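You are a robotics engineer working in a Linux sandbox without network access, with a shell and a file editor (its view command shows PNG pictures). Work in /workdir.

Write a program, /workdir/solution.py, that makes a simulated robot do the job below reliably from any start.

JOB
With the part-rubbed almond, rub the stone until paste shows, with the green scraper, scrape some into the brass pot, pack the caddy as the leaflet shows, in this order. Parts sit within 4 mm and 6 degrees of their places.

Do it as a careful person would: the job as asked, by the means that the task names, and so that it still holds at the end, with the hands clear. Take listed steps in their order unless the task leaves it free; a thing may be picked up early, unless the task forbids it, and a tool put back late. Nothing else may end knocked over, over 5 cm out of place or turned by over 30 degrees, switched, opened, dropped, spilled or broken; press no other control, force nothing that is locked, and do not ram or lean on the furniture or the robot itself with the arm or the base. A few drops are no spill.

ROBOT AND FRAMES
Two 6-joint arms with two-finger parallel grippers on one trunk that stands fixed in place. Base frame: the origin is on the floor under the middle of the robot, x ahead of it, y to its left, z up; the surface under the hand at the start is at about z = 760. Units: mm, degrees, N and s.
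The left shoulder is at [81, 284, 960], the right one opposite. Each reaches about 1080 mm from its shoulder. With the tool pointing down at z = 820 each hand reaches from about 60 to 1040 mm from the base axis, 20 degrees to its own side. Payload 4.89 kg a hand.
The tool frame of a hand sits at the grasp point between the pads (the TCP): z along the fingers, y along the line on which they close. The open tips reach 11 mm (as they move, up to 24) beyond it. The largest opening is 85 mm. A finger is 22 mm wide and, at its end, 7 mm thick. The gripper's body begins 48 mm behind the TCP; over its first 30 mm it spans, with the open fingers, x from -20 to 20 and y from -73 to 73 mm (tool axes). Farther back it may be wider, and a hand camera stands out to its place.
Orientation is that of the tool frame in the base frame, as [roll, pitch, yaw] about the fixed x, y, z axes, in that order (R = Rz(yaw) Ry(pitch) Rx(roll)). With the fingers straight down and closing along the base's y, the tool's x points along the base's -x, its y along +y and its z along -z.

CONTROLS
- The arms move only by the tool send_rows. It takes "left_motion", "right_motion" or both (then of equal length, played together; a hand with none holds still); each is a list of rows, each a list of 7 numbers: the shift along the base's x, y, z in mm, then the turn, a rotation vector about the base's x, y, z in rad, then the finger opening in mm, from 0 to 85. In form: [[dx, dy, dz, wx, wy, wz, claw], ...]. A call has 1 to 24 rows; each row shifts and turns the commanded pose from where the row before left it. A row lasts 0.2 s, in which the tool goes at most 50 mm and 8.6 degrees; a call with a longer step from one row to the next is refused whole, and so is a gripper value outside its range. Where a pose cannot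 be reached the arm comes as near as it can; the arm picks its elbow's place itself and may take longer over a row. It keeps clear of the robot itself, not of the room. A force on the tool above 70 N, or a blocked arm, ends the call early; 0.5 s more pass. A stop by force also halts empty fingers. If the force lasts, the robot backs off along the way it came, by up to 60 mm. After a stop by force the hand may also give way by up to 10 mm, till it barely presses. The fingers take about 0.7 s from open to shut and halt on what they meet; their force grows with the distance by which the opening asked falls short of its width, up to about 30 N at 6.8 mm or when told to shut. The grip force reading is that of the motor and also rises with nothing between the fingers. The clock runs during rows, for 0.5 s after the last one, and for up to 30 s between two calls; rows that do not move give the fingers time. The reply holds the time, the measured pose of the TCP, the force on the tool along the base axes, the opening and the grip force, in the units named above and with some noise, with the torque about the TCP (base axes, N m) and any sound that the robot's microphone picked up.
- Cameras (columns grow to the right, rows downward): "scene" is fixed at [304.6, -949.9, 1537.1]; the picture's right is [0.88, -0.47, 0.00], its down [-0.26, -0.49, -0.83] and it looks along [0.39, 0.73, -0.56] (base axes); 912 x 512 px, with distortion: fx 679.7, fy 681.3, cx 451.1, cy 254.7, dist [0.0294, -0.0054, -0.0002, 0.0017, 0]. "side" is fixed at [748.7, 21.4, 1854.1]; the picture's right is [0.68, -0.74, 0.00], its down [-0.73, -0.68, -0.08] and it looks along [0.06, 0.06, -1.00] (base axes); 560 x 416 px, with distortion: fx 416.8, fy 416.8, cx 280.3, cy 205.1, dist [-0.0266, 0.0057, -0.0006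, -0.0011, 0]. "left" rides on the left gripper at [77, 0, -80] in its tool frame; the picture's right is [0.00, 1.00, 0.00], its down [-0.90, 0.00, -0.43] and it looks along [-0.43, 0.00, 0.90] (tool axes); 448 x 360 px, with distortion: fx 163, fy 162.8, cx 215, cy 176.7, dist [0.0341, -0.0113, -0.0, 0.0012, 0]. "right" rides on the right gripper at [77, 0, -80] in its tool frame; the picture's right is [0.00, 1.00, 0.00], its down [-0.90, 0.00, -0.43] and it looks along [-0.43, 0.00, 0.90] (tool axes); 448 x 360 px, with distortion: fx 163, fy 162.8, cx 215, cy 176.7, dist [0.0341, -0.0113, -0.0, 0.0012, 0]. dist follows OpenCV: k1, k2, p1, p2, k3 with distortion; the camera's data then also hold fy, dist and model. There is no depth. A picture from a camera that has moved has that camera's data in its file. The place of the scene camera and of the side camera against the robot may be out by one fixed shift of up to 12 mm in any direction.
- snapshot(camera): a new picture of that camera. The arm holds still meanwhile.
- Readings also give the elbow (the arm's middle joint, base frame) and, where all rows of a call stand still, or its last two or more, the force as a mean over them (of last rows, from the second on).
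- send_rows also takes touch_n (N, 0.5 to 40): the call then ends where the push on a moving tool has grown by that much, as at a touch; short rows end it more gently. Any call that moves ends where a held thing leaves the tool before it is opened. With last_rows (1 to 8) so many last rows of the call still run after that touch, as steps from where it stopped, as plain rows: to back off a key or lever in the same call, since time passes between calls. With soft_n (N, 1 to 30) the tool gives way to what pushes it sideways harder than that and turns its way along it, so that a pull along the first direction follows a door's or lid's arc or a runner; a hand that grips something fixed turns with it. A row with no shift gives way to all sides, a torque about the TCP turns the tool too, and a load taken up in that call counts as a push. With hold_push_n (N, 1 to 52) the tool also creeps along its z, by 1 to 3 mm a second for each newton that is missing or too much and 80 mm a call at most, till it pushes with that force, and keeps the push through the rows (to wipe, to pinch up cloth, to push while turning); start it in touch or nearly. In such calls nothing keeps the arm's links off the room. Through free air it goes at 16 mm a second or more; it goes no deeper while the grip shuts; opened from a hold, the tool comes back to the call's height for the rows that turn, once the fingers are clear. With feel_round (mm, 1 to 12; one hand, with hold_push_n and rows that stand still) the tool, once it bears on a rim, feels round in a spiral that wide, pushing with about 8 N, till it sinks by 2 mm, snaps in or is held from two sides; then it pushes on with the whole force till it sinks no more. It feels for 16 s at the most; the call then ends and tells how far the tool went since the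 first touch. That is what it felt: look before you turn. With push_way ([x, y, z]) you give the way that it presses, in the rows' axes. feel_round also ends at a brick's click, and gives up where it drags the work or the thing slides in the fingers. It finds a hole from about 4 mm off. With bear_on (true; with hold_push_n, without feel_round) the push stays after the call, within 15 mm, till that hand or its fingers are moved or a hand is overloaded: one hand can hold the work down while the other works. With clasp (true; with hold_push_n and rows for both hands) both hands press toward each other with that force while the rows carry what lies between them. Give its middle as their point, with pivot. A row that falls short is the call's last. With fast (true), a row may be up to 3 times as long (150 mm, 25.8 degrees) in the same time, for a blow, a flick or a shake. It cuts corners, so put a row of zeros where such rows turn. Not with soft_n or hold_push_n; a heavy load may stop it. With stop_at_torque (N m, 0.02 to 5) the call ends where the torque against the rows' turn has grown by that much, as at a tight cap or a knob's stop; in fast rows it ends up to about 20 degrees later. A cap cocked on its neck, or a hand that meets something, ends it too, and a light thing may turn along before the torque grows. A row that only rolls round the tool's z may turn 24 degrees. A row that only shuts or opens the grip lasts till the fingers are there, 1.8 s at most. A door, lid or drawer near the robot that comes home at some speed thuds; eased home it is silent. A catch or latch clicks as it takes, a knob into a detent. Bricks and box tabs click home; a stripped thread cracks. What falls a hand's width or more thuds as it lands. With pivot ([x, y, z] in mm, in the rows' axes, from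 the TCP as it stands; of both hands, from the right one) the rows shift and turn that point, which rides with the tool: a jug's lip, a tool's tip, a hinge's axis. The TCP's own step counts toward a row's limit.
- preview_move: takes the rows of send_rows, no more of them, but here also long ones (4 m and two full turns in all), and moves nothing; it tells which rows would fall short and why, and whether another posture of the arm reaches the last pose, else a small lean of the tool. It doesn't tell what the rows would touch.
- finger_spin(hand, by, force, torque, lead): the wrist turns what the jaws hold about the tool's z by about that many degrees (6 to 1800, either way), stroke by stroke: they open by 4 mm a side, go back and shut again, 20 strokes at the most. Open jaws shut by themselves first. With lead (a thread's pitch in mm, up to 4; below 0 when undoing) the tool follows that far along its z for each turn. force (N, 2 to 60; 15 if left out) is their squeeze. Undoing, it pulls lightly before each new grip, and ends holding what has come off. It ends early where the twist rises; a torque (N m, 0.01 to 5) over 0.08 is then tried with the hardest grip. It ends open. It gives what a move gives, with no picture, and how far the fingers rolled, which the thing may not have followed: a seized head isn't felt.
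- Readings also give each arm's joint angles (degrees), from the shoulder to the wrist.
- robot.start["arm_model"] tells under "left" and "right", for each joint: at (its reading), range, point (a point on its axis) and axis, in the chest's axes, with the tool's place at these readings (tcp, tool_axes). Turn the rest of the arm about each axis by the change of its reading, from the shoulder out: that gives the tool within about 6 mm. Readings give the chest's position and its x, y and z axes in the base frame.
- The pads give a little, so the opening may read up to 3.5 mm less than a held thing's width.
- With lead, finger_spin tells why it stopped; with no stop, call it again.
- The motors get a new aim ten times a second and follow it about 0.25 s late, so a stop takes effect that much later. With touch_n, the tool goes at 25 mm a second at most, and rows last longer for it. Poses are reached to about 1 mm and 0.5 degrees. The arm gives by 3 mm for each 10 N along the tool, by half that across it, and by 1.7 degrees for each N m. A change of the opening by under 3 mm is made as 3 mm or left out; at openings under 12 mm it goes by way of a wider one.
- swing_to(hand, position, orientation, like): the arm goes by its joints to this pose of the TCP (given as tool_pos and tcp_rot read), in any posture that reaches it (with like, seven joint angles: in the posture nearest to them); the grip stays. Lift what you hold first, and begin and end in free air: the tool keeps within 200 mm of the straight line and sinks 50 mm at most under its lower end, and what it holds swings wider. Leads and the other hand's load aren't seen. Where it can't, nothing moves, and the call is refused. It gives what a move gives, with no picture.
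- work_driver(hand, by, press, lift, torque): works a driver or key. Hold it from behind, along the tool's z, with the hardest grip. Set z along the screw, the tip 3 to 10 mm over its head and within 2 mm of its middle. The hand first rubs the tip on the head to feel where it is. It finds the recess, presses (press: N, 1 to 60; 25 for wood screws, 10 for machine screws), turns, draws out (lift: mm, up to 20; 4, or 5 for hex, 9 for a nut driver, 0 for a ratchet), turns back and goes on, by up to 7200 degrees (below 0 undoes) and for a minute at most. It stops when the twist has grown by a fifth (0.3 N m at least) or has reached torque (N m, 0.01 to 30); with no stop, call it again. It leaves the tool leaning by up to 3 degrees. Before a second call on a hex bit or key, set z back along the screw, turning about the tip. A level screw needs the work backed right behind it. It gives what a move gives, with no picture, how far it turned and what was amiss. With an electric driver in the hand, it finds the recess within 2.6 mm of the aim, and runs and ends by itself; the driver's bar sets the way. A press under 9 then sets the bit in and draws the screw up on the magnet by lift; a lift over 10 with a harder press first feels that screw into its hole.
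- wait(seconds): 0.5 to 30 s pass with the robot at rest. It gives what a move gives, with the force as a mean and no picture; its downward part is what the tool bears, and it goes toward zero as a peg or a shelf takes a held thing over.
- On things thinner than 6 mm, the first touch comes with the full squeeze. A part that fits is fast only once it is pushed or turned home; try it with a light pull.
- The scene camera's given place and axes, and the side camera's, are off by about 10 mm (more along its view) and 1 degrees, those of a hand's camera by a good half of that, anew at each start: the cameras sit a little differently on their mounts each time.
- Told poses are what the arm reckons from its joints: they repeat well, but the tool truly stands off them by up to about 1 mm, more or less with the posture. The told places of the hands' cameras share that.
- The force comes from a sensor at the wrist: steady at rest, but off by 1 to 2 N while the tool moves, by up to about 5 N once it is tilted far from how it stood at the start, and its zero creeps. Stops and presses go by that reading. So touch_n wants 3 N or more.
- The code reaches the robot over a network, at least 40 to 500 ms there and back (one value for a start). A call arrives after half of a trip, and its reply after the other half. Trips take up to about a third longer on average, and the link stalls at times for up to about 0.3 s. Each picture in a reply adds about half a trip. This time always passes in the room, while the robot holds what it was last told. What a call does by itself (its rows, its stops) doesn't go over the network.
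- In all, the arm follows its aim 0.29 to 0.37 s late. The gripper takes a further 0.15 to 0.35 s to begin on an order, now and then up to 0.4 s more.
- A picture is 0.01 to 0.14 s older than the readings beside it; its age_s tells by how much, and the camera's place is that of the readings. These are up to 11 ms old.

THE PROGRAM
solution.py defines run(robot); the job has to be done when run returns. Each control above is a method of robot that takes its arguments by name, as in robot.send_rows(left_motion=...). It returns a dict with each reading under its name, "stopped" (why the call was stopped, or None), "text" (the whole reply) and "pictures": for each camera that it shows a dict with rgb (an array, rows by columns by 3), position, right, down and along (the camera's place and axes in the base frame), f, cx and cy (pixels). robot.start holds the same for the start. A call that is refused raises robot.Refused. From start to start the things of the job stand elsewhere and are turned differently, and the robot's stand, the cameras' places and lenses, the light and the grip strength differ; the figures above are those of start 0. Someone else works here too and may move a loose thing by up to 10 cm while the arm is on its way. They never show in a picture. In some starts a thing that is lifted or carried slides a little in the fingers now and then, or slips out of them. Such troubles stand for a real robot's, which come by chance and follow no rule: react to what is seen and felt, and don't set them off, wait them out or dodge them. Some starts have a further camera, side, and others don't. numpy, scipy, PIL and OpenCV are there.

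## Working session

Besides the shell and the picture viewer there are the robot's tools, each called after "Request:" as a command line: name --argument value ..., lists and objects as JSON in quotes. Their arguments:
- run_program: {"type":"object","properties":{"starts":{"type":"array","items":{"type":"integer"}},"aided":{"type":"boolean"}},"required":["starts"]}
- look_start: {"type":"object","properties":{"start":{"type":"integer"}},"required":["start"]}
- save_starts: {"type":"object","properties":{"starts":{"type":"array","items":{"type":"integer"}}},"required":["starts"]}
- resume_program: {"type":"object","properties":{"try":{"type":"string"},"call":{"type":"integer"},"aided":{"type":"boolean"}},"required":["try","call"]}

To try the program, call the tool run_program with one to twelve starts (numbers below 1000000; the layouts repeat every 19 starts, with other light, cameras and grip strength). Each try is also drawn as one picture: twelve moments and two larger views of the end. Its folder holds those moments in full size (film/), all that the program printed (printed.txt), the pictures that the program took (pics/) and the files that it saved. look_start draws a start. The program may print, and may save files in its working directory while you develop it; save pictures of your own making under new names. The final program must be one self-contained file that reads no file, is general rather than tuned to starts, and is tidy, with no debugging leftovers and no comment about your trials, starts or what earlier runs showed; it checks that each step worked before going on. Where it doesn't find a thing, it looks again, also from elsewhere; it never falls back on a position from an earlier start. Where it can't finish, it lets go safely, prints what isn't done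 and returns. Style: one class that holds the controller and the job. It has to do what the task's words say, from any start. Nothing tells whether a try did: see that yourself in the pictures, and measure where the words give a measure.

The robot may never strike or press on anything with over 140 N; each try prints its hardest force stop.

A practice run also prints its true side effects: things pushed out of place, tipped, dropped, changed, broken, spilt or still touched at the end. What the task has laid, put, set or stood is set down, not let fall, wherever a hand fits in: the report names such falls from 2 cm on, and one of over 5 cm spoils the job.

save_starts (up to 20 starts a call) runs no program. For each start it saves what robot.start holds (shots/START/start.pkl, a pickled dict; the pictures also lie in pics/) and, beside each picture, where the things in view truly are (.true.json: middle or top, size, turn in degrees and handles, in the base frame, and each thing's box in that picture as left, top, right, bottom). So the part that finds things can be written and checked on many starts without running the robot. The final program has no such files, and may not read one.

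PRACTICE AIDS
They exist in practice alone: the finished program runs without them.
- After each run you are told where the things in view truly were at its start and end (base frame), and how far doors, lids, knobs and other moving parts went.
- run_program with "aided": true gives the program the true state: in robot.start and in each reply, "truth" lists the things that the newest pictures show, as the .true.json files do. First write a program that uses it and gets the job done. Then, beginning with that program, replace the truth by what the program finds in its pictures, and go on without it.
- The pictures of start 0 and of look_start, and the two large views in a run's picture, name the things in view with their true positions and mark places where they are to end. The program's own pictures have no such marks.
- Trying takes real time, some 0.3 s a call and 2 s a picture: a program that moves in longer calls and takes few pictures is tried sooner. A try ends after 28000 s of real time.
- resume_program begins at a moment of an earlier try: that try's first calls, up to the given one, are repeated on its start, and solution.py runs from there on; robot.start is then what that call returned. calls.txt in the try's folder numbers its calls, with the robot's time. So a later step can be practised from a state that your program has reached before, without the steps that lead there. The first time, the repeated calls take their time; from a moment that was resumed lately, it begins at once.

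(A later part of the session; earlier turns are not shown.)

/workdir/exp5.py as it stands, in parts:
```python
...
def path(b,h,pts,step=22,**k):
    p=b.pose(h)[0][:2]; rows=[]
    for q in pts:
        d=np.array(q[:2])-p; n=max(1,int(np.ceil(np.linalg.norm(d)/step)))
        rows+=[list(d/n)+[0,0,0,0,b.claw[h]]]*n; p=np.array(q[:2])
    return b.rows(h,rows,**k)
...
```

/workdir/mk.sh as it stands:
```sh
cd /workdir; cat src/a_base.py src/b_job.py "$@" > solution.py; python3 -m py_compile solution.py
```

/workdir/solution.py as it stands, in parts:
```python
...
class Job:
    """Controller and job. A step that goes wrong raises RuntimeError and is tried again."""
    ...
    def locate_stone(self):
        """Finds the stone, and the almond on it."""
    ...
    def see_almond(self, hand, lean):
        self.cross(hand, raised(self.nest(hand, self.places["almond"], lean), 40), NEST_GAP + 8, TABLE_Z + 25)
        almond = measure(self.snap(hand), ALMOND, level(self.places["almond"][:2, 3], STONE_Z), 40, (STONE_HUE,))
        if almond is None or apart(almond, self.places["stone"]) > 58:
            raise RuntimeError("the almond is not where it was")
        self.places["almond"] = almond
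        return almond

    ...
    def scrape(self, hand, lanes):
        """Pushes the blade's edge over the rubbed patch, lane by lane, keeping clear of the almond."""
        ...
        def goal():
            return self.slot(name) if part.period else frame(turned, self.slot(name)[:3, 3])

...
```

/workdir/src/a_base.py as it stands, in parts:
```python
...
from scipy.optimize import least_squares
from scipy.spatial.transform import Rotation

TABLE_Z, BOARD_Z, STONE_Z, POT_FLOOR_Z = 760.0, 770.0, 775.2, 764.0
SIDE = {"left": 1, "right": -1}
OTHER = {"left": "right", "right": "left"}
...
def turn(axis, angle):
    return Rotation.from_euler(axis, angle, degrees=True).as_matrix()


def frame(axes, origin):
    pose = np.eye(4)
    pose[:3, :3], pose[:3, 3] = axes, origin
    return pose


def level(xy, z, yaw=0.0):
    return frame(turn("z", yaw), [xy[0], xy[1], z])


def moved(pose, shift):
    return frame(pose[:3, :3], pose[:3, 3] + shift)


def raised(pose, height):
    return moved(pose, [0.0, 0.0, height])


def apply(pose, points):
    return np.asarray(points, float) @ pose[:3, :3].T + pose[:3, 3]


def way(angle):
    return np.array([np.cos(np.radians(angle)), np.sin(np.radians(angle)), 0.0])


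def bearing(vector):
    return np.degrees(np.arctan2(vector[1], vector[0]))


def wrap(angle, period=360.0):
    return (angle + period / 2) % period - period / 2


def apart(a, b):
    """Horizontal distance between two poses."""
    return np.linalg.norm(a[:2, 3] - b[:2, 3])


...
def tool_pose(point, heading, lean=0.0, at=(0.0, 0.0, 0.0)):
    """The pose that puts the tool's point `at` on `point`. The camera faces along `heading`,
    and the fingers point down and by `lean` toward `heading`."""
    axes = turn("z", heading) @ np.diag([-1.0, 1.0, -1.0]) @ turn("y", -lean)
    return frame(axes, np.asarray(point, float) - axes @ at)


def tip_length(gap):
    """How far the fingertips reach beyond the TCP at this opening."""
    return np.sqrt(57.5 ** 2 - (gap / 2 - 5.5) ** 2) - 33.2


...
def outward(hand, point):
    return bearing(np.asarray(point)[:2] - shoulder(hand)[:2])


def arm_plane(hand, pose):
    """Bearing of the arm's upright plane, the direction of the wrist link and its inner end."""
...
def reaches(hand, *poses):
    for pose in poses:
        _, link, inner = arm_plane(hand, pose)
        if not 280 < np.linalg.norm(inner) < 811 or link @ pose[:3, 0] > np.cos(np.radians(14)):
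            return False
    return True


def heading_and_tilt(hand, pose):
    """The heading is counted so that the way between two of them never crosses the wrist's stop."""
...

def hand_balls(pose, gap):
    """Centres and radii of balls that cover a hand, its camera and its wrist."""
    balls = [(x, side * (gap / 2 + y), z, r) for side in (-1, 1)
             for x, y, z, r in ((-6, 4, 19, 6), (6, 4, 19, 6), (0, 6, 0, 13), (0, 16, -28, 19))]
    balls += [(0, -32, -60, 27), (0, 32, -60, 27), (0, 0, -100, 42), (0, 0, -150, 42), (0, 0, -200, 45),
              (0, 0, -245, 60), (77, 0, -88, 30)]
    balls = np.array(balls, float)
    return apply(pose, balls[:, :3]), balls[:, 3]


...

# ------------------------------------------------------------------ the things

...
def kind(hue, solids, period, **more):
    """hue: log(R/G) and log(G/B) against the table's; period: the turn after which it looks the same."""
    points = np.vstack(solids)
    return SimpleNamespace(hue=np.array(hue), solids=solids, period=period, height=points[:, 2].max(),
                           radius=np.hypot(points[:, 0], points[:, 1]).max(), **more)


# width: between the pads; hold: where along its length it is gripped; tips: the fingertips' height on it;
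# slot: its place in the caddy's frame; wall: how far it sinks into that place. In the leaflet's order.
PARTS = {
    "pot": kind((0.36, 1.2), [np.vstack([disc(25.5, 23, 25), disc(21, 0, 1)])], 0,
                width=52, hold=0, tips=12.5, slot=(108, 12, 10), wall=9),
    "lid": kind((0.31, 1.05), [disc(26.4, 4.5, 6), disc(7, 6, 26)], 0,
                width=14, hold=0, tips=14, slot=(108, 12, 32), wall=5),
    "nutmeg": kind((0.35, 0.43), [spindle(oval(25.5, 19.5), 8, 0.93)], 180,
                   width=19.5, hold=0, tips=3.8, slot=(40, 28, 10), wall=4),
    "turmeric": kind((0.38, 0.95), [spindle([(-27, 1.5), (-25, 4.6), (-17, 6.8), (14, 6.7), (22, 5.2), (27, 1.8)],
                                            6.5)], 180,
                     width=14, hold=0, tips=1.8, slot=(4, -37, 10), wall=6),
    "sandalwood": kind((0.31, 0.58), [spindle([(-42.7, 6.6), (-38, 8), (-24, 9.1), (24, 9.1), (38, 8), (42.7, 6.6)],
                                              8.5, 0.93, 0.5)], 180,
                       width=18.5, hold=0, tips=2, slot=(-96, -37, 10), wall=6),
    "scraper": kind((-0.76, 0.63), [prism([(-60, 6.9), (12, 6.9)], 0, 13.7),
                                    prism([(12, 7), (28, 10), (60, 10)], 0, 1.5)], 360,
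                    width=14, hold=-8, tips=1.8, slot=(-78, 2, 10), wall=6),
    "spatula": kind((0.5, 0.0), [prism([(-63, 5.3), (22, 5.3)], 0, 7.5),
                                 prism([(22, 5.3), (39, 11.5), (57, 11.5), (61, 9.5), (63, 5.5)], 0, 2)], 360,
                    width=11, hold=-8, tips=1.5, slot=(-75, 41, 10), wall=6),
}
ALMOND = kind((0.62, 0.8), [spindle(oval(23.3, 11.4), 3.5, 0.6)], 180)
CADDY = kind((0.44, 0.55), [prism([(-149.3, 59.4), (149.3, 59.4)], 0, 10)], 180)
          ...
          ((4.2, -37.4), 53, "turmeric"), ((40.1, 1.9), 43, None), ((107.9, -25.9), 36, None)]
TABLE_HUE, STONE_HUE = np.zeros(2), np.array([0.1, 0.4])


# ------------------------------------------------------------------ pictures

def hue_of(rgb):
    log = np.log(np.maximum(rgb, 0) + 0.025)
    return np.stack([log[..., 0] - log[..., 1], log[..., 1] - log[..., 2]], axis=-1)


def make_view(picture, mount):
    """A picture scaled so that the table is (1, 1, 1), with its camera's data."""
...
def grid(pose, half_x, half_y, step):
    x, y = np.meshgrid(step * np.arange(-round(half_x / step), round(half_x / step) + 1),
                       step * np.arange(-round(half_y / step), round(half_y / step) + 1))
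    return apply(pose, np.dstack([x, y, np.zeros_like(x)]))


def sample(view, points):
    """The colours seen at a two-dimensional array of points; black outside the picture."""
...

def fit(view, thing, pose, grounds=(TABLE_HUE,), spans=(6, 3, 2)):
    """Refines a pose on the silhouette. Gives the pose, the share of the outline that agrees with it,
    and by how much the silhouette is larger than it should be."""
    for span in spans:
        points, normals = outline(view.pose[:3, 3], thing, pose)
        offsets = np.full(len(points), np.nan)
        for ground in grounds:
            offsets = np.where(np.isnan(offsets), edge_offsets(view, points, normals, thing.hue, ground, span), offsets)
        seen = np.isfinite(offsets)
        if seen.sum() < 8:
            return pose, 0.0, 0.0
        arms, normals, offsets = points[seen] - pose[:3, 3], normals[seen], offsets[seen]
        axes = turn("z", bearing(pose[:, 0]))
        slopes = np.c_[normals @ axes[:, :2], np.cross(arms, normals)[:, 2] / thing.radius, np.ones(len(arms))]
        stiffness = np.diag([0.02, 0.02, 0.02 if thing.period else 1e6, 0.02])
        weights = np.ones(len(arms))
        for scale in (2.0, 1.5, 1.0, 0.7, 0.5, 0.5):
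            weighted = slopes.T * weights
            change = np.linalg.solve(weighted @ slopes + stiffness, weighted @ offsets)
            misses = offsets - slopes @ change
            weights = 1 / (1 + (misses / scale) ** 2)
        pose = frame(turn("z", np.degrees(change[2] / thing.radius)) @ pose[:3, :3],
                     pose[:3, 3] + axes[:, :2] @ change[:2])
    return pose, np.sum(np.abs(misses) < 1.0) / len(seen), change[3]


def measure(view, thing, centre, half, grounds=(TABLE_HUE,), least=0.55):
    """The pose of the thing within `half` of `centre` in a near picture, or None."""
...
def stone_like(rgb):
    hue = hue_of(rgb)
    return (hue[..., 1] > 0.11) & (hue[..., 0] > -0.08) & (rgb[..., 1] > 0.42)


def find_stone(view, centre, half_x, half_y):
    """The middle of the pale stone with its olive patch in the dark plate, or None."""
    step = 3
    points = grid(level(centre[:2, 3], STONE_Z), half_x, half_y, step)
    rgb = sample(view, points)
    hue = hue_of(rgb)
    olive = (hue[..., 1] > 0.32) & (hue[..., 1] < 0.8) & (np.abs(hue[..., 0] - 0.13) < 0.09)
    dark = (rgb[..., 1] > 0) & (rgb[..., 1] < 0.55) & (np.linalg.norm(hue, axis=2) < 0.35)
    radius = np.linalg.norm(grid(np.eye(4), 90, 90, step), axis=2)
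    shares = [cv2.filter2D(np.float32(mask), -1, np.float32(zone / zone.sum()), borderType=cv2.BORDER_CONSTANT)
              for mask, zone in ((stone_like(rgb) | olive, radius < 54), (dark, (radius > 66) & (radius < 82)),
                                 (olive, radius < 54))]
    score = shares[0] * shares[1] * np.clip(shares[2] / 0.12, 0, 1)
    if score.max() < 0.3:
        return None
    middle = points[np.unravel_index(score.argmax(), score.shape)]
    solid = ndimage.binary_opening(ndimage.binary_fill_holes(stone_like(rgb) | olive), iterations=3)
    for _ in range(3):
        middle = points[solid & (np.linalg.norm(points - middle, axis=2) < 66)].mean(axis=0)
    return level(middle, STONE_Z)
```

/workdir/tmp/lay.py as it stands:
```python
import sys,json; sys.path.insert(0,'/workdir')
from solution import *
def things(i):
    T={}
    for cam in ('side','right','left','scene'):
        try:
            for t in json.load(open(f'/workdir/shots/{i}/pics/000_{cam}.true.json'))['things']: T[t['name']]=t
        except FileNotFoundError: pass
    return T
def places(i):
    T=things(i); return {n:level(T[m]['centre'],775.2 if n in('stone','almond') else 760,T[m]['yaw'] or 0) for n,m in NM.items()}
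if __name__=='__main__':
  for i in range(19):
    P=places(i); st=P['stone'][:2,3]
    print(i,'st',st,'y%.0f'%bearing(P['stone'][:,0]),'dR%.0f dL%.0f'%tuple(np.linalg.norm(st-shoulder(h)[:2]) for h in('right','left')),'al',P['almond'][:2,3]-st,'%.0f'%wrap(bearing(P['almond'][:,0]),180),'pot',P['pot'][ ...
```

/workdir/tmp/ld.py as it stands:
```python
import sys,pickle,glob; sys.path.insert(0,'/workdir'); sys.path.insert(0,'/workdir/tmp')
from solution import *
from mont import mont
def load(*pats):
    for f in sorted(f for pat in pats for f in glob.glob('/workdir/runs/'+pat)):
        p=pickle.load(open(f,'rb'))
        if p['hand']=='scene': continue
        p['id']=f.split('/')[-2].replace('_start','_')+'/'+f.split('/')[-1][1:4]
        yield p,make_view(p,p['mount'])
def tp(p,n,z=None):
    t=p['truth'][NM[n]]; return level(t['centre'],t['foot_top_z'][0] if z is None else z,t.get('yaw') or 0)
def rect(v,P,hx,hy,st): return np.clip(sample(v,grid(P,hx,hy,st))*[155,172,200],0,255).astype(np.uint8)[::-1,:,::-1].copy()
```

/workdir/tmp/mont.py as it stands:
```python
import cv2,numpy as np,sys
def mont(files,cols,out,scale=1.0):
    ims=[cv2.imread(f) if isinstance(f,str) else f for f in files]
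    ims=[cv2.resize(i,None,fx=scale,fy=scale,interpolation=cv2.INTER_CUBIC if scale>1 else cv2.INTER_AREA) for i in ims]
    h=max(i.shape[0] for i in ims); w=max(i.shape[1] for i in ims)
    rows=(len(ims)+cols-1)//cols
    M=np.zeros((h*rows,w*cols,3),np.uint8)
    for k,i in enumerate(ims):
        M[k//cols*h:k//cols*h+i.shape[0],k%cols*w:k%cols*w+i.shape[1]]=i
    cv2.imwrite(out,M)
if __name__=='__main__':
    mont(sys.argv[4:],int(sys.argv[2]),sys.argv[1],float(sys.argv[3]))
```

```bash
cd /workdir && cp -r src src_old5 && python3 - <<'E'
import re
s=open('src/a_base.py').read()
old=s[s.index('def hand_balls'):s.index('# ------------------------------------------------------------------ the things')]
new='''def hand_balls(poses, gap):
    """Balls (x, y, z, radius) that cover a nearly shut hand, its camera and its wrist at these poses."""
    finger = [(6, 4, 19, 5.5), (6, 5, 9, 6.5), (7, 9, -2, 8), (7, 17, -15, 8), (7, 25, -26, 9), (14, 8, -20, 8),
              (14, 8, -35, 8), (6, 34, -39, 10), (6, 43, -52, 10), (6, 52, -66, 11), (0, 10, -78, 34)]
    balls = [(ahead * x, side * (gap / 2 + y), z, r) for x, y, z, r in finger for side in (-1, 1) for ahead in (-1, 1)]
    balls += [(0, 0, -110, 42), (0, 0, -150, 42), (0, 0, -200, 45), (0, 0, -245, 60), (80, 0, -90, 30)]
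    balls = np.array(balls, float)
    return np.vstack([np.c_[apply(pose, balls[:, :3]), balls[:, 3]] for pose in poses])


def clearance(one, other):
    return (cdist(one[:, :3], other[:, :3]) - one[:, 3:] - other[:, 3]).min()


'''
s=s.replace(old,new)
s=s.replace('from scipy.spatial.transform','from scipy.spatial.distance import cdist\nfrom scipy.spatial.transform')
s=s.replace('''# width: between the pads; hold: where along its length it is gripped; tips: the fingertips' height on it;
# slot: its place in the caddy's frame; wall: how far it sinks into that place. In the leaflet's order.''',
'''# In the leaflet's order. width: between the pads; shut: the opening asked, wider for what is brittle;
# hold: where along its length it is gripped; tips: the fingertips' height on it;
# slot: its place in the caddy's frame; wall: how far it sinks into that place.''')
for a,b in (('width=52, ','width=52, shut=46, '),('width=14, hold=0, tips=14, slot=(108, 12, 32), wall=5','width=14, shut=9, hold=0, tips=14, slot=(108, 12, 30), wall=6'),
 ('width=19.5, ','width=19.5, shut=17, '),('width=14, hold=0, tips=1.8','width=14, shut=11.5, hold=0, tips=1.8'),('width=18.5, ','width=18.5, shut=14, '),
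 ('width=14, hold=-8','width=14, shut=0, hold=-8'),('width=11, ','width=11, shut=6, ')):
    assert s.count(a)==1,a; s=s.replace(a,b)
s=s.replace('ALMOND = kind((0.62, 0.8)','ALMOND = kind((0.52, 0.72)')
s=s.replace('TABLE_HUE, STONE_HUE = np.zeros(2), np.array([0.1, 0.4])','''TABLE_HUES = [np.zeros(2)]
WOOD_HUES = [CADDY.hue, 0.72 * CADDY.hue]
STONE_HUES = [np.array([0.12, 0.55]), np.array([0.05, 0.22])]''')
s=s.replace('grounds=(TABLE_HUE,)','grounds=TABLE_HUES')
old=s[s.index('    middle = points[np.unravel_index(score.argmax(), score.shape)]'):]
new='''    return level(points[np.unravel_index(score.argmax(), score.shape)], STONE_Z)


def refine_stone(view, stone):
    """The stone's exact middle, and the points of its edge that are in view, counted from that middle."""
    rays, runs = np.array([way(angle) for angle in range(0, 360, 5)]), np.arange(35.0, 80.0)
    middle = stone[:3, 3].copy()
    for _ in range(2):
        rgb = sample(view, middle + rays[:, None] * runs[:, None])
        green = hue_of(rgb)[..., 0] < -0.25
        ends = (~stone_like(rgb) & (hue_of(rgb)[..., 1] < 0.25) | green).argmax(axis=1)
        hidden = green[np.arange(len(rays)), np.minimum(ends + 3, len(runs) - 1)]
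        edge = (middle + rays * runs[ends][:, None])[(ends > 0) & ~hidden, :2]
        if len(edge) < 25:
            return None, None
        middle[:2] = least_squares(lambda centre: np.linalg.norm(edge - centre, axis=1) - 60, middle[:2],
                                   loss="cauchy", f_scale=3).x
    return level(middle, STONE_Z), edge - middle[:2]


def paste_on_blade(view, scraper):
    hue = hue_of(sample(view, grid(scraper @ level((53, 0), 2), 4, 7, 1)))
    return np.mean((hue[..., 0] > -0.25) & (hue[..., 1] > 0.1)) > 0.04


def paste_in_pot(view, pot):
    """The width of the grey dab on the pot's floor."""
    points = grid(raised(pot, 5), 16, 16, 0.5)
    grey = (hue_of(sample(view, points))[..., 1] < 0.55) & (np.linalg.norm(points - points[32, 32], axis=2) < 16)
    return np.sqrt(grey.sum() / np.pi)


def sits(view, name, caddy):
    """Whether a picture from above shows the part in its place in the caddy."""
    part = PARTS[name]
    slot = caddy @ level(part.slot[:2], part.slot[2])
    if name == "nutmeg":    # nearly as brown as the wood, but greyer and more shaded
        body, wood = sample(view, grid(raised(slot, 12), 6, 5, 1)), sample(view, grid(caddy @ level((3, 25), 10), 10, 15, 1))
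        shades = sample(view, grid(raised(slot, 12), 8, 12, 1))[..., 0]
        greyer = (hue_of(wood.mean(axis=(0, 1))) - hue_of(body.mean(axis=(0, 1))))[0]
        return greyer > 0.025 and shades.std() > 0.24 * shades.mean()
    if name == "lid" and paste_in_pot(view, raised(slot, -20)) > 6:
        return False
    pose, agrees, _ = fit(view, part, slot, WOOD_HUES, (4, 2))
    return agrees > 0.36 and apart(pose, slot) < 4 and abs(wrap(bearing(pose[:, 0]) - bearing(slot[:, 0]))) < 5
'''
s=s.replace(old,new)
open('src/a_base.py','w').write(s)
E
cat > src/b_job.py <<'E'


# ------------------------------------------------------------------ plans

NEST_GAP = 8.5          # the almond wedges between fingertips this far apart
HOLD_GAP = 13.0
RUB_FORCE = 4.5
RUB_SWING = 15.0
RUBS = 30               # of four strokes to and fro each
BLADE_EDGE = (60.0, 0.0, 0.0)
WORK_AREA = level((760, -80), TABLE_Z)


def best(options):
    """The rest of the option whose first item is the greatest, or None."""
    return max(options, key=lambda option: option[0])[1:] if options else None


def plan_grip(name, pose, goal=None, hands=tuple(SIDE), headings=(0, 180)):
    """The hand and grip, as upright and easy as can be, that reach a part and its goal; or None."""
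    part, options = PARTS[name], []
    ends = [pose] if goal is None else [pose, goal if part.period else frame(pose[:3, :3], goal[:3, 3])]
    for lean in (0, 8, -8, 16, -16, 24, -24):
        tips = (part.hold, 0, part.tips + 11 * abs(np.sin(np.radians(lean))))
        for hand in hands:
            for heading in headings if part.period else range(0, 360, 15):
                grip = tool_pose(tips, heading, lean, (0, 0, tip_length(part.width)))
                poses = [raised(end @ grip, height) for end in ends for height in (0, 70)]
                if reaches(hand, *poses):
                    twist = max(abs(heading_and_tilt(hand, each)[0]) for each in poses)
                    stretch = max(np.linalg.norm(arm_plane(hand, each)[2]) for each in poses)
                    options.append((-stretch - 0.5 * twist - 40 * abs(lean), hand, grip))
    return best(options)


def plan_scraper_grip(pose):
    """The scraper is held with its blade under the camera, by the hand on the pot's side if that reaches it."""
    return plan_grip("scraper", pose, None, ("right",), (180,)) or plan_grip("scraper", pose, None, ("left",), (180,))


def press_pose(stone, edge, place, side, lean):
    """The pose that sets the fingertips on the stone near its edge at the bearing `place`, the hand leaning to `side`."""
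    near = edge[np.abs(wrap(bearing(edge.T) - place)) < 15]
    radius = np.linalg.norm(near, axis=1).min() if len(near) > 2 else 50
    return tool_pose(stone[:3, 3] + (min(radius, 59) - 11) * way(place), side + 180, lean, (11, 0, 24.3))


def plan_hold(hand, stone, edge, obstacles):
    """The room that is left, and the pose in which this hand holds the stone down farthest from the obstacles."""
    options = []
    for place in SIDE[hand] * np.arange(80, 201, 10):
        for side in SIDE[hand] * np.arange(110, 171, 15):
            pose = press_pose(stone, edge, place, side, 40)
            if abs(place - side) <= 45 and reaches(hand, pose, raised(pose, 50)):
                room = clearance(hand_balls([pose], HOLD_GAP), obstacles)
                options.append((room - 0.02 * abs(place - side), room, pose))
    return best(options) or (-np.inf, None)


def nest_pose(point, heading, lean):
    """The pose in which an almond at this point sits between the fingertips: at their middle, or at their low corners."""
    return tool_pose([point[0], point[1], STONE_Z + 2.5], heading, lean, (11 * np.sign(lean), 0, 24.2))


def plan_rub(stone, edge, almond):
    """Which hand rubs and how, where the almond is left afterwards, and where the other hand holds the stone."""
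    options = []
    start = almond[:3, 3]
    middle = start + almond[:3, 1] * ((stone[:3, 3] - start) @ almond[:3, 1])
    for hand in SIDE:
        for heading in bearing(almond[:, 0]) + np.array([0, 180]):
            for aside in (almond[:3, 1], -almond[:3, 1]):
                for lean in (0, 9, -9, 12, -12, 15, -15, 18, -18, 21, -21):
                    poses = [nest_pose(point, heading, lean)
                             for point in (start, middle - RUB_SWING * aside, middle + 31 * aside)]
                    if reaches(hand, *poses, raised(poses[0], 40)):
                        room, hold = plan_hold(OTHER[hand], stone, edge, hand_balls(poses, NEST_GAP + 3))
                        plan = SimpleNamespace(hand=hand, heading=heading, lean=lean, hold=hold, room=room,
                                               middle=middle, aside=31 * aside)
                        options.append((min(4 * room - 30, room, 14) - abs(lean) - 3 * aside[1], plan))
                        break
    return best(options)[0] if options else None


def plan_scrape(hand, grip, stone, edge, middle, almond):
    """Strokes of the blade that cover the rubbed patch and spare the almond, and where the other hand holds the stone."""
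    body = np.zeros((0, 3)) if almond is None else apply(almond, ALMOND.solids[0][::6])
    options = []
    for heading in outward(hand, middle) - SIDE[hand] * np.array([0, 15, 30, 45]):
        ahead, across = way(heading), way(heading + 90)
        slope = next((slope for slope in (38, 44, 50) if
                      reaches(hand, raised(blade_pose(grip, middle + 26 * ahead, heading, slope), 10))), 55)
        strokes, covered = [], 0
        for lane in (0, -13, 13):
            points = middle + lane * across + np.outer(np.arange(22, -25, -2), ahead)
            poses = [blade_pose(grip, point, heading, slope) for point in points]
            free = [reaches(hand, pose) and not np.any((np.abs((body - point) @ across) < 12.5)
                                                       & (np.abs((body - point) @ ahead - 3) < 7))
                    for point, pose in zip(points, poses)]
            for stretch, in ndimage.find_objects(ndimage.label(free)[0]):
                if len(poses[stretch]) > 6:
                    strokes.append((poses[stretch][0], poses[stretch][-1]))
                    covered += len(poses[stretch])
        if strokes:
            swept = [moved(first, share * (last - first)[:3, 3]) for first, last in strokes for share in (0, 0.5, 1)]
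            obstacles = np.vstack([hand_balls(swept, 14), np.c_[body, np.full(len(body), -4)]]
                                  + [[*apply(pose @ np.linalg.inv(grip), (55, 0, 0)), 9] for pose in swept])
            room, hold = plan_hold(OTHER[hand], stone, edge, obstacles)
            if room > 3:
                options.append((covered + 4 * min(room, 12) - 0.3 * slope, strokes, hold, room))
    return best(options)


def blade_pose(grip, point, heading, slope):
    """The pose that sets the blade's edge on a point, the handle rising by `slope` toward `heading`."""
    inside = np.linalg.inv(grip)
    return tool_pose(point, heading, slope - np.degrees(np.arcsin(inside[2, 0])), apply(inside, BLADE_EDGE))


E
cat > tmp/t3.py <<'E'
import sys,time; sys.path.insert(0,'/workdir/tmp')
from lay import places
exec(open('/workdir/src/a_base.py').read()+open('/workdir/src/b_job.py').read())
np.set_printoptions(precision=0,suppress=True)
for i in range(19):
    P=places(i); yaw=bearing(P['stone'][:,0])
    edge=np.array([way(a)[:2]*min(60,48/max(np.cos(np.radians(a-yaw)),1e-3)) for a in range(0,360,5)])
    for pull in (0,180,205):
        sh=38*way(pull)*(pull>0); st=moved(level(P['stone'][:2,3],STONE_Z),sh); al=moved(P['almond'],sh); t=time.time()
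        p=plan_rub(st,edge,al)
        def hd(h): return 'pl%.0f sd%.0f'%(bearing(apply(h,[11,0,24.3])-st[:3,3]),bearing(-h[:3,2]))
        if p is None: print(i,pull,None); continue
        s=f'{i} {pull} {p.hand[0]} lean{p.lean} hd{wrap(p.heading):.0f} room{p.room:.0f} {hd(p.hold)} aside{p.aside[:2]}'
        h,g=plan_scraper_grip(P['scraper']); q=plan_scrape(h,g,st,edge,p.middle,level(p.middle+p.aside,STONE_Z,p.heading))
        if q: s+=f' | {h[0]} room{q[2]:.0f} {hd(q[1])} hd{heading_and_tilt(h,q[0][0][0])[0]:.0f} lean{np.degrees(np.arccos(-q[0][0][0][2,2])):.0f} {[round(apart(a,b)) for a,b in q[0]]}'
        print(s,'%.1fs'%(time.time()-t))
        if pull==0 and p.lean==0 and p.room>8: break
E
python3 tmp/t3.py
```

```text
0 0 l lean15 hd-9 room-7 pl-150 sd-125 aside[ 5. 31.] | r room14 pl130 sd110 hd44 lean47 [34, 30, 30] 0.1s
0 180 l lean9 hd-9 room-0 pl-140 sd-125 aside[ 5. 31.] | r room14 pl140 sd125 hd60 lean47 [36, 46, 36] 0.1s
0 205 l lean9 hd-9 room-0 pl-140 sd-125 aside[ 5. 31.] | r room13 pl120 sd110 hd44 lean42 [36, 46, 30] 0.1s
1 0 None
1 180 l lean18 hd-23 room-10 pl-170 sd-140 aside[12. 29.] | r room7 pl130 sd110 hd56 lean44 [38, 40, 38] 0.1s
1 205 l lean18 hd-23 room-10 pl-170 sd-140 aside[12. 29.] | r room8 pl140 sd125 hd70 lean44 [38, 38, 38] 0.1s
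2 0 l lean-9 hd-175 room31 pl-180 sd-170 aside[  3. -31.] 0.1s
2 180 l lean0 hd-175 room24 pl-170 sd-170 aside[  3. -31.] 0.1s
2 205 l lean0 hd-175 room24 pl-170 sd-170 aside[  3. -31.] 0.1s
3 0 r lean-18 hd121 room16 pl120 sd125 aside[-27. -16.] 0.2s
3 180 r lean0 hd121 room26 pl120 sd125 aside[-27. -16.] 0.2s
3 205 r lean0 hd121 room26 pl120 sd125 aside[-27. -16.] 0.2s
4 0 r lean-12 hd166 room29 pl170 sd170 aside[ -7. -30.] 0.1s
4 180 r lean0 hd166 room25 pl170 sd170 aside[ -7. -30.] 0.1s
4 205 r lean0 hd166 room25 pl170 sd170 aside[ -7. -30.] 0.1s
5 0 r lean0 hd122 room26 pl120 sd125 aside[-26. -16.] | r room3 pl110 sd110 hd31 lean38 [42, 42, 42] 0.1s
6 0 r lean0 hd152 room26 pl150 sd155 aside[-15. -27.] 0.1s
7 0 r lean0 hd129 room25 pl120 sd125 aside[-24. -20.] 0.1s
8 0 l lean-18 hd143 room4 pl170 sd-170 aside[19. 25.] | r room8 pl130 sd110 hd56 lean44 [38, 38, 38] 0.1s
8 180 l lean-9 hd143 room10 pl160 sd-170 aside[-19. -25.] 0.1s
8 205 l lean-12 hd143 room12 pl-180 sd-170 aside[19. 25.] | r room5 pl120 sd110 hd56 lean38 [38, 38, 38] 0.1s
9 0 l lean-21 hd133 room-7 pl-100 sd-110 aside[23. 21.] | r room4 pl120 sd110 hd54 lean38 [38, 38, 40] 0.1s
9 180 r lean-12 hd133 room29 pl130 sd125 aside[-23. -21.] 0.1s
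9 205 r lean-9 hd133 room32 pl130 sd125 aside[-23. -21.] 0.1s
10 0 r lean0 hd137 room26 pl140 sd140 aside[-21. -23.] 0.2s
11 0 l lean0 hd-173 room25 pl-170 sd-170 aside[  4. -31.] 0.2s
12 0 r lean0 hd145 room26 pl140 sd140 aside[-18. -25.] 0.1s
13 0 r lean0 hd136 room25 pl140 sd140 aside[-22. -22.] 0.1s
14 0 None
14 180 l lean-18 hd116 room1 pl-80 sd-110 aside[28. 14.] 0.1s
14 205 l lean18 hd-64 room2 pl-80 sd-110 aside[-28. -14.] 0.1s
15 0 r lean0 hd141 room27 pl140 sd140 aside[-20. -24.] 0.2s
16 0 l lean21 hd-44 room-11 pl-90 sd-110 aside[-22. -22.] 0.1s
16 180 l lean-15 hd136 room4 pl170 sd-170 aside[22. 22.] | r room4 pl120 sd110 hd55 lean38 [38, 38, 40] 0.1s
16 205 r lean-21 hd136 room10 pl140 sd140 aside[-22. -22.] 0.1s
17 0 r lean0 hd149 room25 pl150 sd155 aside[-16. -27.] | r room12 pl180 sd170 hd47 lean22 [42, 42, 44] 0.1s
18 0 r lean0 hd144 room26 pl140 sd140 aside[-18. -25.] 0.1s
```

```bash
cd /workdir/tmp && cat > t17.py <<'E'
from ld import *
from lay import places,things
ims=[]
for i in range(19):
    st=pickle.load(open(f'/workdir/shots/{i}/start.pkl','rb')); P=places(i); c='side' if 'side' in st['pictures'] else 'scene'
    v=make_view(st['pictures'][c],np.zeros(6)); im=rect(v,level(P['stone'][:2,3],770,-90),330,330,2.2)
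    cv2.circle(im,(150,150),int(200/2.2),(0,0,255)); cv2.putText(im,f'{i} {c}',(3,14),0,.5,(0,255,255)); ims.append(im)
mont(ims,5,'o.png',1)
E
python3 t17.py
```

```text
(no output)
```

View /workdir/tmp/o.png

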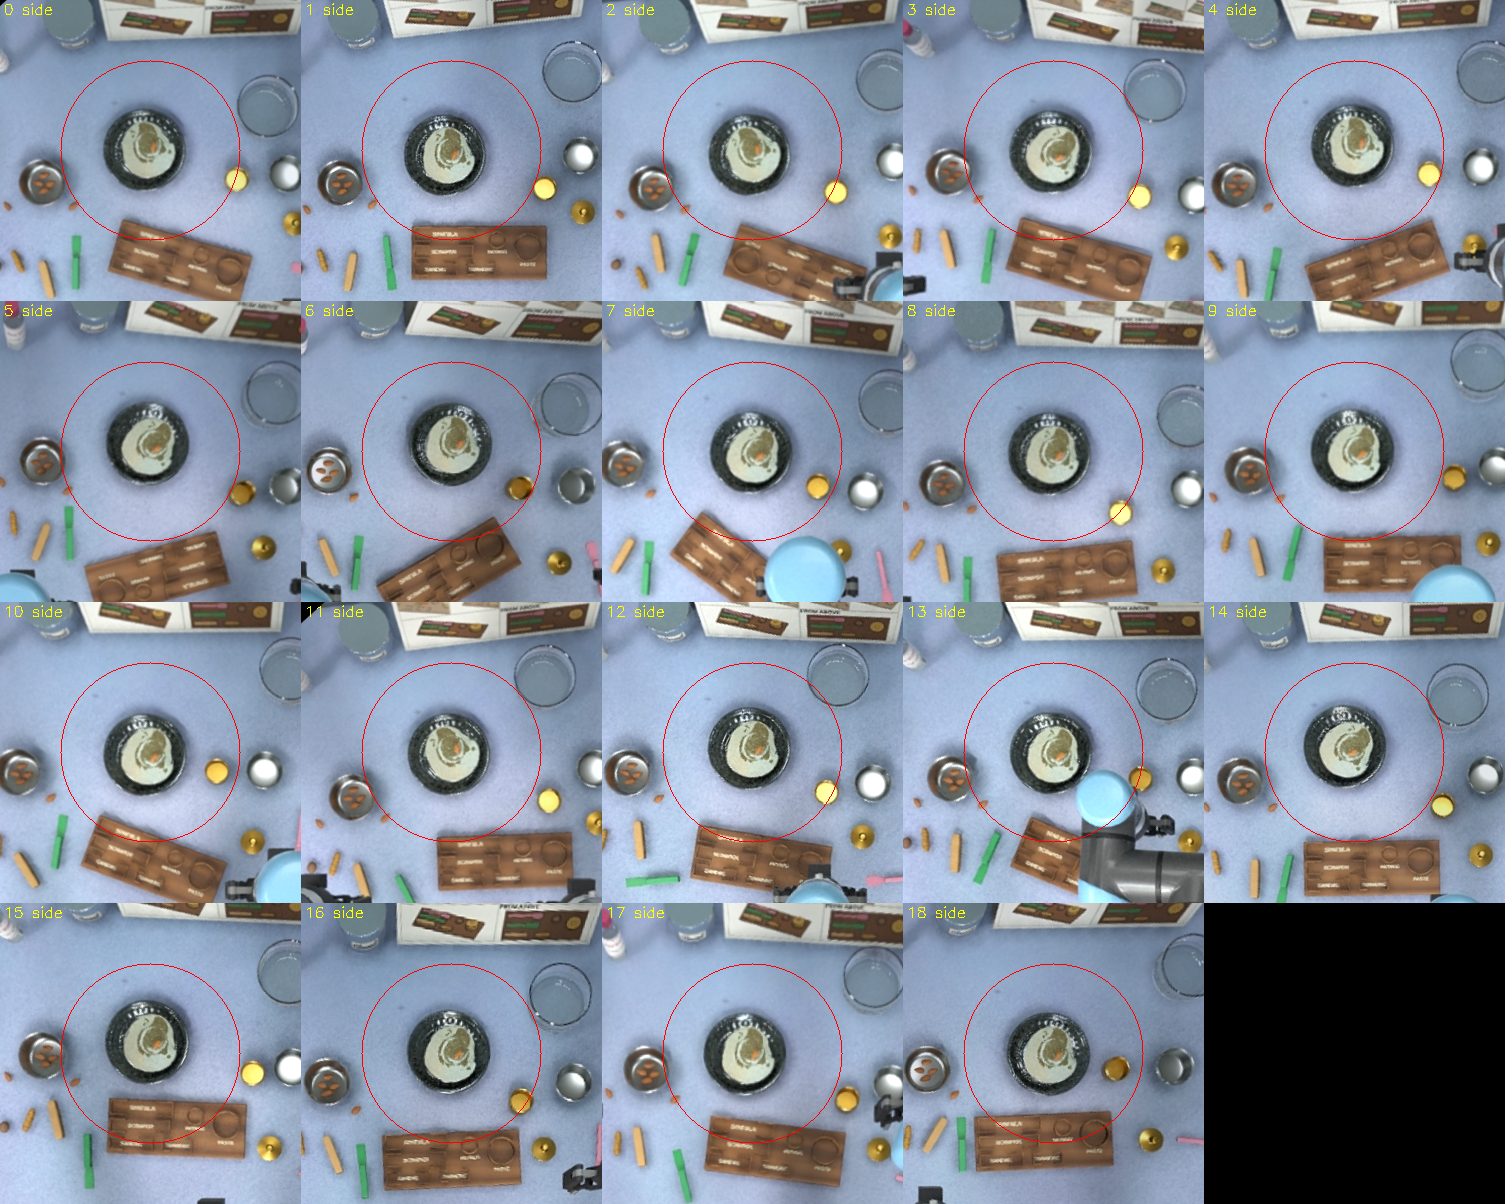

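```bash
cd /workdir/tmp && cat > t18.py <<'E'
from ld import *
from lay import things
print(sorted(things(0)))
ims=[]
for p,v in list(load('041_start7/v*see_almond.pkl','041_start7/v*locate_stone.pkl','041_start7/v074*'))[:9]:
    ims.append(cv2.resize(np.ascontiguousarray(p['rgb'][:,:,::-1]),None,fx=1.2,fy=1.2,interpolation=cv2.INTER_CUBIC))
st=pickle.load(open(f'/workdir/shots/7/start.pkl','rb')); t=things(7)['rubbing stone']['box']; cx,cy=(t[0]+t[2])//2,(t[1]+t[3])//2
ims=ims[:5]+[cv2.resize(np.ascontiguousarray(st['pictures']['scene']['rgb'][cy-52:cy+52,cx-65:cx+65,::-1]),ims[0].shape[1::-1],interpolation=cv2.INTER_CUBIC)]
mont(ims,3,'o.png',1)
E
python3 t18.py
```

```text
['almond', 'brass pot', 'face-pack spatula', 'green scraper', 'left table drawer', 'nutmeg', 'part-rubbed almond', 'pot lid', 'rubbing stone', 'sandalwood stick', 'small steel bowl', 'teak caddy', 'turmeric root']
```

View /workdir/tmp/o.png

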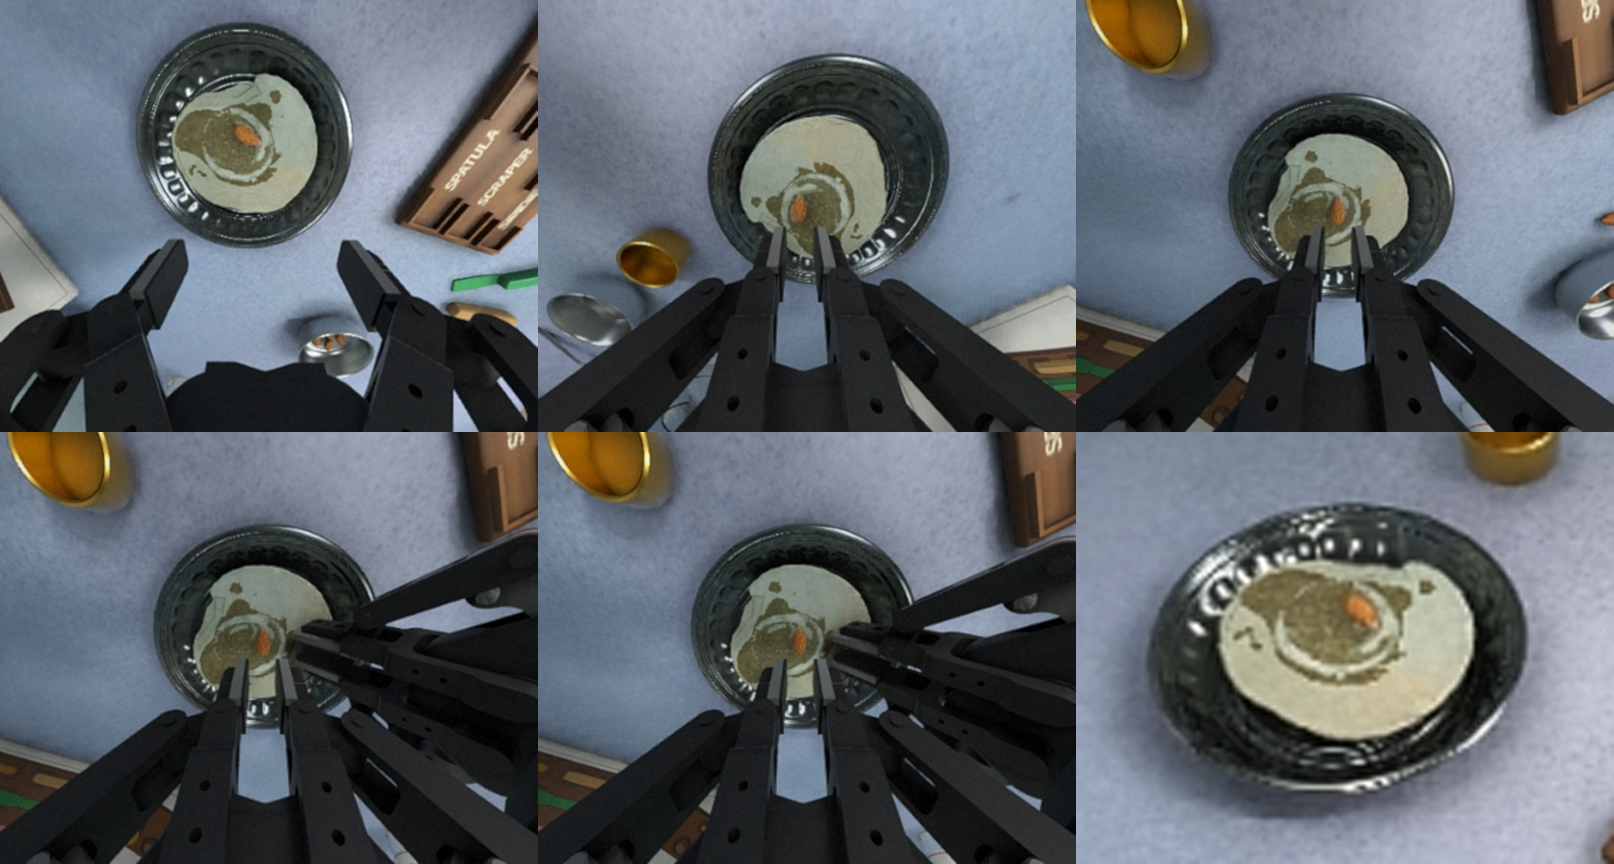

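```bash
cd /workdir && cat > tmp/t19.py <<'E'
import sys,time; sys.path.insert(0,'/workdir/tmp')
exec(open('/workdir/src/a_base.py').read()+open('/workdir/src/b_job.py').read())
np.set_printoptions(precision=0,suppress=True)
st=level((0,0),STONE_Z); edge=np.array([way(a)[:2]*60 for a in range(0,360,5)])
g=tool_pose((-8,0,1.8),180,0,(0,0,24.3))
def hold(ob,L=40):
    o=[]
    for place in range(0,181,10):
        r=max((clearance(hand_balls([press_pose(st,edge,place,s,L)],13),ob),s) for s in range(place-45,place+46,15)); o.append('%d:%.0f(%d)'%(place,*r))
    return ' '.join(o[3:])
for slope in (30,38,44,50):
  for lanes in((-13,0,13),(-20,-8,4)):
    sw=[blade_pose(g,np.array([r,l,STONE_Z]),0,slope) for l in lanes for r in(-22,0,22)]
    print(slope,lanes,hold(hand_balls(sw,14)))
for lean in (0,12,-12):
  for c in (0,-7):
    print('rub',lean,c,hold(hand_balls([nest_pose((5,c+s),0,lean) for s in(-15,0,15)],11)))
E
python3 tmp/t19.py
```

```text
30 (-13, 0, 13) 30:-12(15) 40:-12(55) 50:-11(80) 60:-8(75) 70:-6(85) 80:-5(95) 90:-3(120) 100:-2(100) 110:-3(125) 120:-1(120) 130:-2(115) 140:-4(110) 150:-7(105) 160:-14(115) 170:-30(125) 180:-43(225)
30 (-20, -8, 4) 30:-9(60) 40:-5(55) 50:-3(80) 60:-0(75) 70:1(85) 80:2(95) 90:4(90) 100:5(115) 110:6(125) 120:5(120) 130:4(115) 140:1(110) 150:-2(120) 160:-6(115) 170:-21(125) 180:-36(135)
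38 (-13, 0, 13) 30:-10(30) 40:-8(70) 50:-4(65) 60:-3(60) 70:-3(70) 80:-2(80) 90:-3(90) 100:-5(85) 110:-5(110) 120:-6(105) 130:-9(115) 140:-12(110) 150:-15(105) 160:-19(115) 170:-30(125) 180:-48(135)
38 (-20, -8, 4) 30:-6(60) 40:-1(70) 50:3(65) 60:4(60) 70:4(70) 80:5(80) 90:4(90) 100:2(85) 110:1(95) 120:1(105) 130:-2(115) 140:-6(110) 150:-10(120) 160:-12(115) 170:-23(125) 180:-39(135)
44 (-13, 0, 13) 30:-9(30) 40:-4(70) 50:-0(65) 60:2(60) 70:1(55) 80:-1(65) 90:-2(75) 100:-5(85) 110:-7(95) 120:-9(90) 130:-11(115) 140:-15(110) 150:-19(105) 160:-23(115) 170:-33(125) 180:-42(225)
44 (-20, -8, 4) 30:-2(75) 40:3(70) 50:7(65) 60:9(60) 70:8(55) 80:7(65) 90:6(75) 100:3(85) 110:-0(95) 120:-2(90) 130:-4(115) 140:-9(110) 150:-12(120) 160:-15(115) 170:-32(125) 180:-35(135)
50 (-13, 0, 13) 30:-8(75) 40:-2(70) 50:2(65) 60:4(60) 70:4(55) 80:3(65) 90:0(60) 100:-4(85) 110:-6(80) 120:-11(90) 130:-15(85) 140:-19(95) 150:-23(120) 160:-27(115) 170:-33(125) 180:-38(135)
50 (-20, -8, 4) 30:1(75) 40:6(70) 50:10(65) 60:11(60) 70:12(55) 80:10(65) 90:8(60) 100:4(85) 110:0(80) 120:-3(90) 130:-9(85) 140:-12(110) 150:-16(105) 160:-20(115) 170:-33(125) 180:-34(135)
rub 0 0 30:9(0) 40:7(10) 50:3(35) 60:-1(45) 70:-4(40) 80:-6(35) 90:-5(135) 100:-1(130) 110:1(125) 120:1(120) 130:1(115) 140:-1(110) 150:-4(120) 160:-7(115) 170:-16(125) 180:-21(180)
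rub 0 -7 30:11(15) 40:9(25) 50:7(35) 60:3(45) 70:2(40) 80:-2(50) 90:-1(135) 100:4(130) 110:5(125) 120:6(135) 130:6(130) 140:4(125) 150:2(120) 160:-1(115) 170:-11(125) 180:-19(135)
rub 12 0 30:2(0) 40:1(25) 50:-0(50) 60:-4(60) 70:-4(40) 80:-5(50) 90:-9(75) 100:-7(130) 110:-5(125) 120:-5(120) 130:-6(115) 140:-8(110) 150:-11(105) 160:-15(115) 170:-29(125) 180:-39(165)
rub 12 -7 30:5(15) 40:4(40) 50:3(50) 60:3(60) 70:2(55) 80:-1(65) 90:-2(75) 100:-1(130) 110:0(125) 120:0(120) 130:-1(115) 140:-2(125) 150:-5(120) 160:-9(115) 170:-23(125) 180:-35(135)
rub -12 0 30:15(0) 40:12(10) 50:8(20) 60:3(15) 70:-1(25) 80:-8(125) 90:-4(120) 100:-2(145) 110:1(125) 120:4(135) 130:5(145) 140:4(140) 150:6(120) 160:3(115) 170:-3(125) 180:-2(180)
rub -12 -7 30:15(15) 40:13(10) 50:9(20) 60:4(30) 70:2(25) 80:-3(110) 90:2(120) 100:4(130) 110:6(125) 120:7(120) 130:9(145) 140:9(140) 150:8(135) 160:8(130) 170:3(125) 180:-2(180)
```

```bash
cd /workdir && sed -n 88,92p runs/041_start7/calls.txt | cut -c1-600; python3 - <<'E'
exec(open('/workdir/src_old5/a_base.py').read()+open('/workdir/src_old5/b_job.py').read())
import pickle
N={}; exec(open('/workdir/src/a_base.py').read(),N)
np.set_printoptions(precision=1,suppress=True)
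class Stop(Exception): pass
for f in ('v086_locate_stone','v112_locate_stone'):
    p=pickle.load(open(f'runs/041_start7/{f}.pkl','rb')); v=make_view(p,p['mount'])
    j=Job.__new__(Job); j.places=p['places']; j.held={'right':p['held'],'left':None}
    st=find_stone(v,j.places['stone'],200,200); j.places['stone']=st; j.places['almond']=measure(v,ALMOND,st,50,(STONE_HUE,))
    j.locate_stone=lambda:0; j.travel=lambda *a:0; out={}
    def cross(h,q,o): out['hold']=raised(q,-12); raise Stop
    j.cross=cross
    def steady(h,W,g): out['W']=W; Job.steady(j,h,W,g)
    j.steady=steady
    try: j.scrape('right',(0,-13,13))
    except Stop: pass
    H=N['hand_balls']([out['hold']],14); print(out['hold'][:3,3])
    for w in out['W']:
        s=''
        for dz in (0,9,18):
            B=N['hand_balls']([raised(w,dz)],14); D=N['cdist'](H[:,:3],B[:,:3])-H[:,3:]-B[:,3]; a,b=np.unravel_index(D.argmin(),D.shape); s+=' %.0f(h%d w%d)'%(D.min(),a//4,b//4)
        print(w[:3,3],s)
E
```

```text
88 204.4 s send_rows
89 206.7 s send_rows
90 208.8 s send_rows
91 210.8 s send_rows
92 213.1 s send_rows
[ 895.4 -180.7  800.8]
[ 971.3 -210.1  837.5]  4(h10 w9) 9(h10 w9) 15(h10 w9)
[ 928.5 -220.   837.5]  -1(h10 w9) 5(h10 w9) 10(h11 w9)
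[ 974.3 -222.7  837.5]  15(h10 w9) 19(h10 w9) 25(h10 w9)
[ 931.4 -232.6  837.5]  10(h10 w9) 15(h10 w9) 21(h10 w9)
[ 968.4 -197.4  837.5]  -6(h10 w9) 1(h10 w9) 5(h11 w9)
[ 925.5 -207.3  837.5]  -11(h10 w9) -5(h11 w9) -2(h11 w9)
[ 883.6 -188.4  800.8]
[ 946.2 -223.1  837.5]  4(h10 w9) 9(h10 w9) 13(h11 w9)
[ 903.2 -232.6  837.5]  2(h10 w9) 8(h10 w9) 13(h10 w8)
[ 949.  -235.8  837.5]  15(h10 w9) 20(h10 w9) 25(h11 w9)
[ 906.1 -245.3  837.5]  13(h10 w9) 17(h10 w9) 23(h10 w9)
[ 943.4 -210.4  837.5]  -6(h10 w9) -2(h11 w9) 1(h11 w9)
[ 900.4 -219.9  837.5]  -8(h10 w8) -3(h10 w8) 3(h10 w8)
```

```bash
cd /workdir/tmp && cat > t20.py <<'E'
from ld import *
ims=[]
for i in (0,3,7,12):
    st=pickle.load(open(f'/workdir/shots/{i}/start.pkl','rb')); v=make_view(st['pictures']['scene'],np.zeros(6))
    T=frame(turn('xyz',st['right_tcp_rot']),st['right_tool_pos'])
    x,z=np.meshgrid(np.arange(-110,130,.6),np.arange(-260,30,.6)); im=np.clip((sample(v,apply(T,np.dstack([x,0*x,z])))*.7)**.6*255,0,255).astype(np.uint8)[:,:,::-1].copy()
    for a in range(-100,130,50): cv2.line(im,(int((a+110)/.6),0),(int((a+110)/.6),999),(0,255,255))
    for a in range(-250,30,50): cv2.line(im,(0,int((a+260)/.6)),(999,int((a+260)/.6)),(0,255,255))
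    ims.append(im)
mont(ims,4,'o.png',1)
E
python3 t20.py; ls ../runs/041_start7/film
```

```text
00_0s.png
01_21s.png
02_47s.png
03_72s.png
04_89s.png
05_110s.png
06_141s.png
07_171s.png
08_207s.png
09_261s.png
10_315s.png
11_370s.png
```

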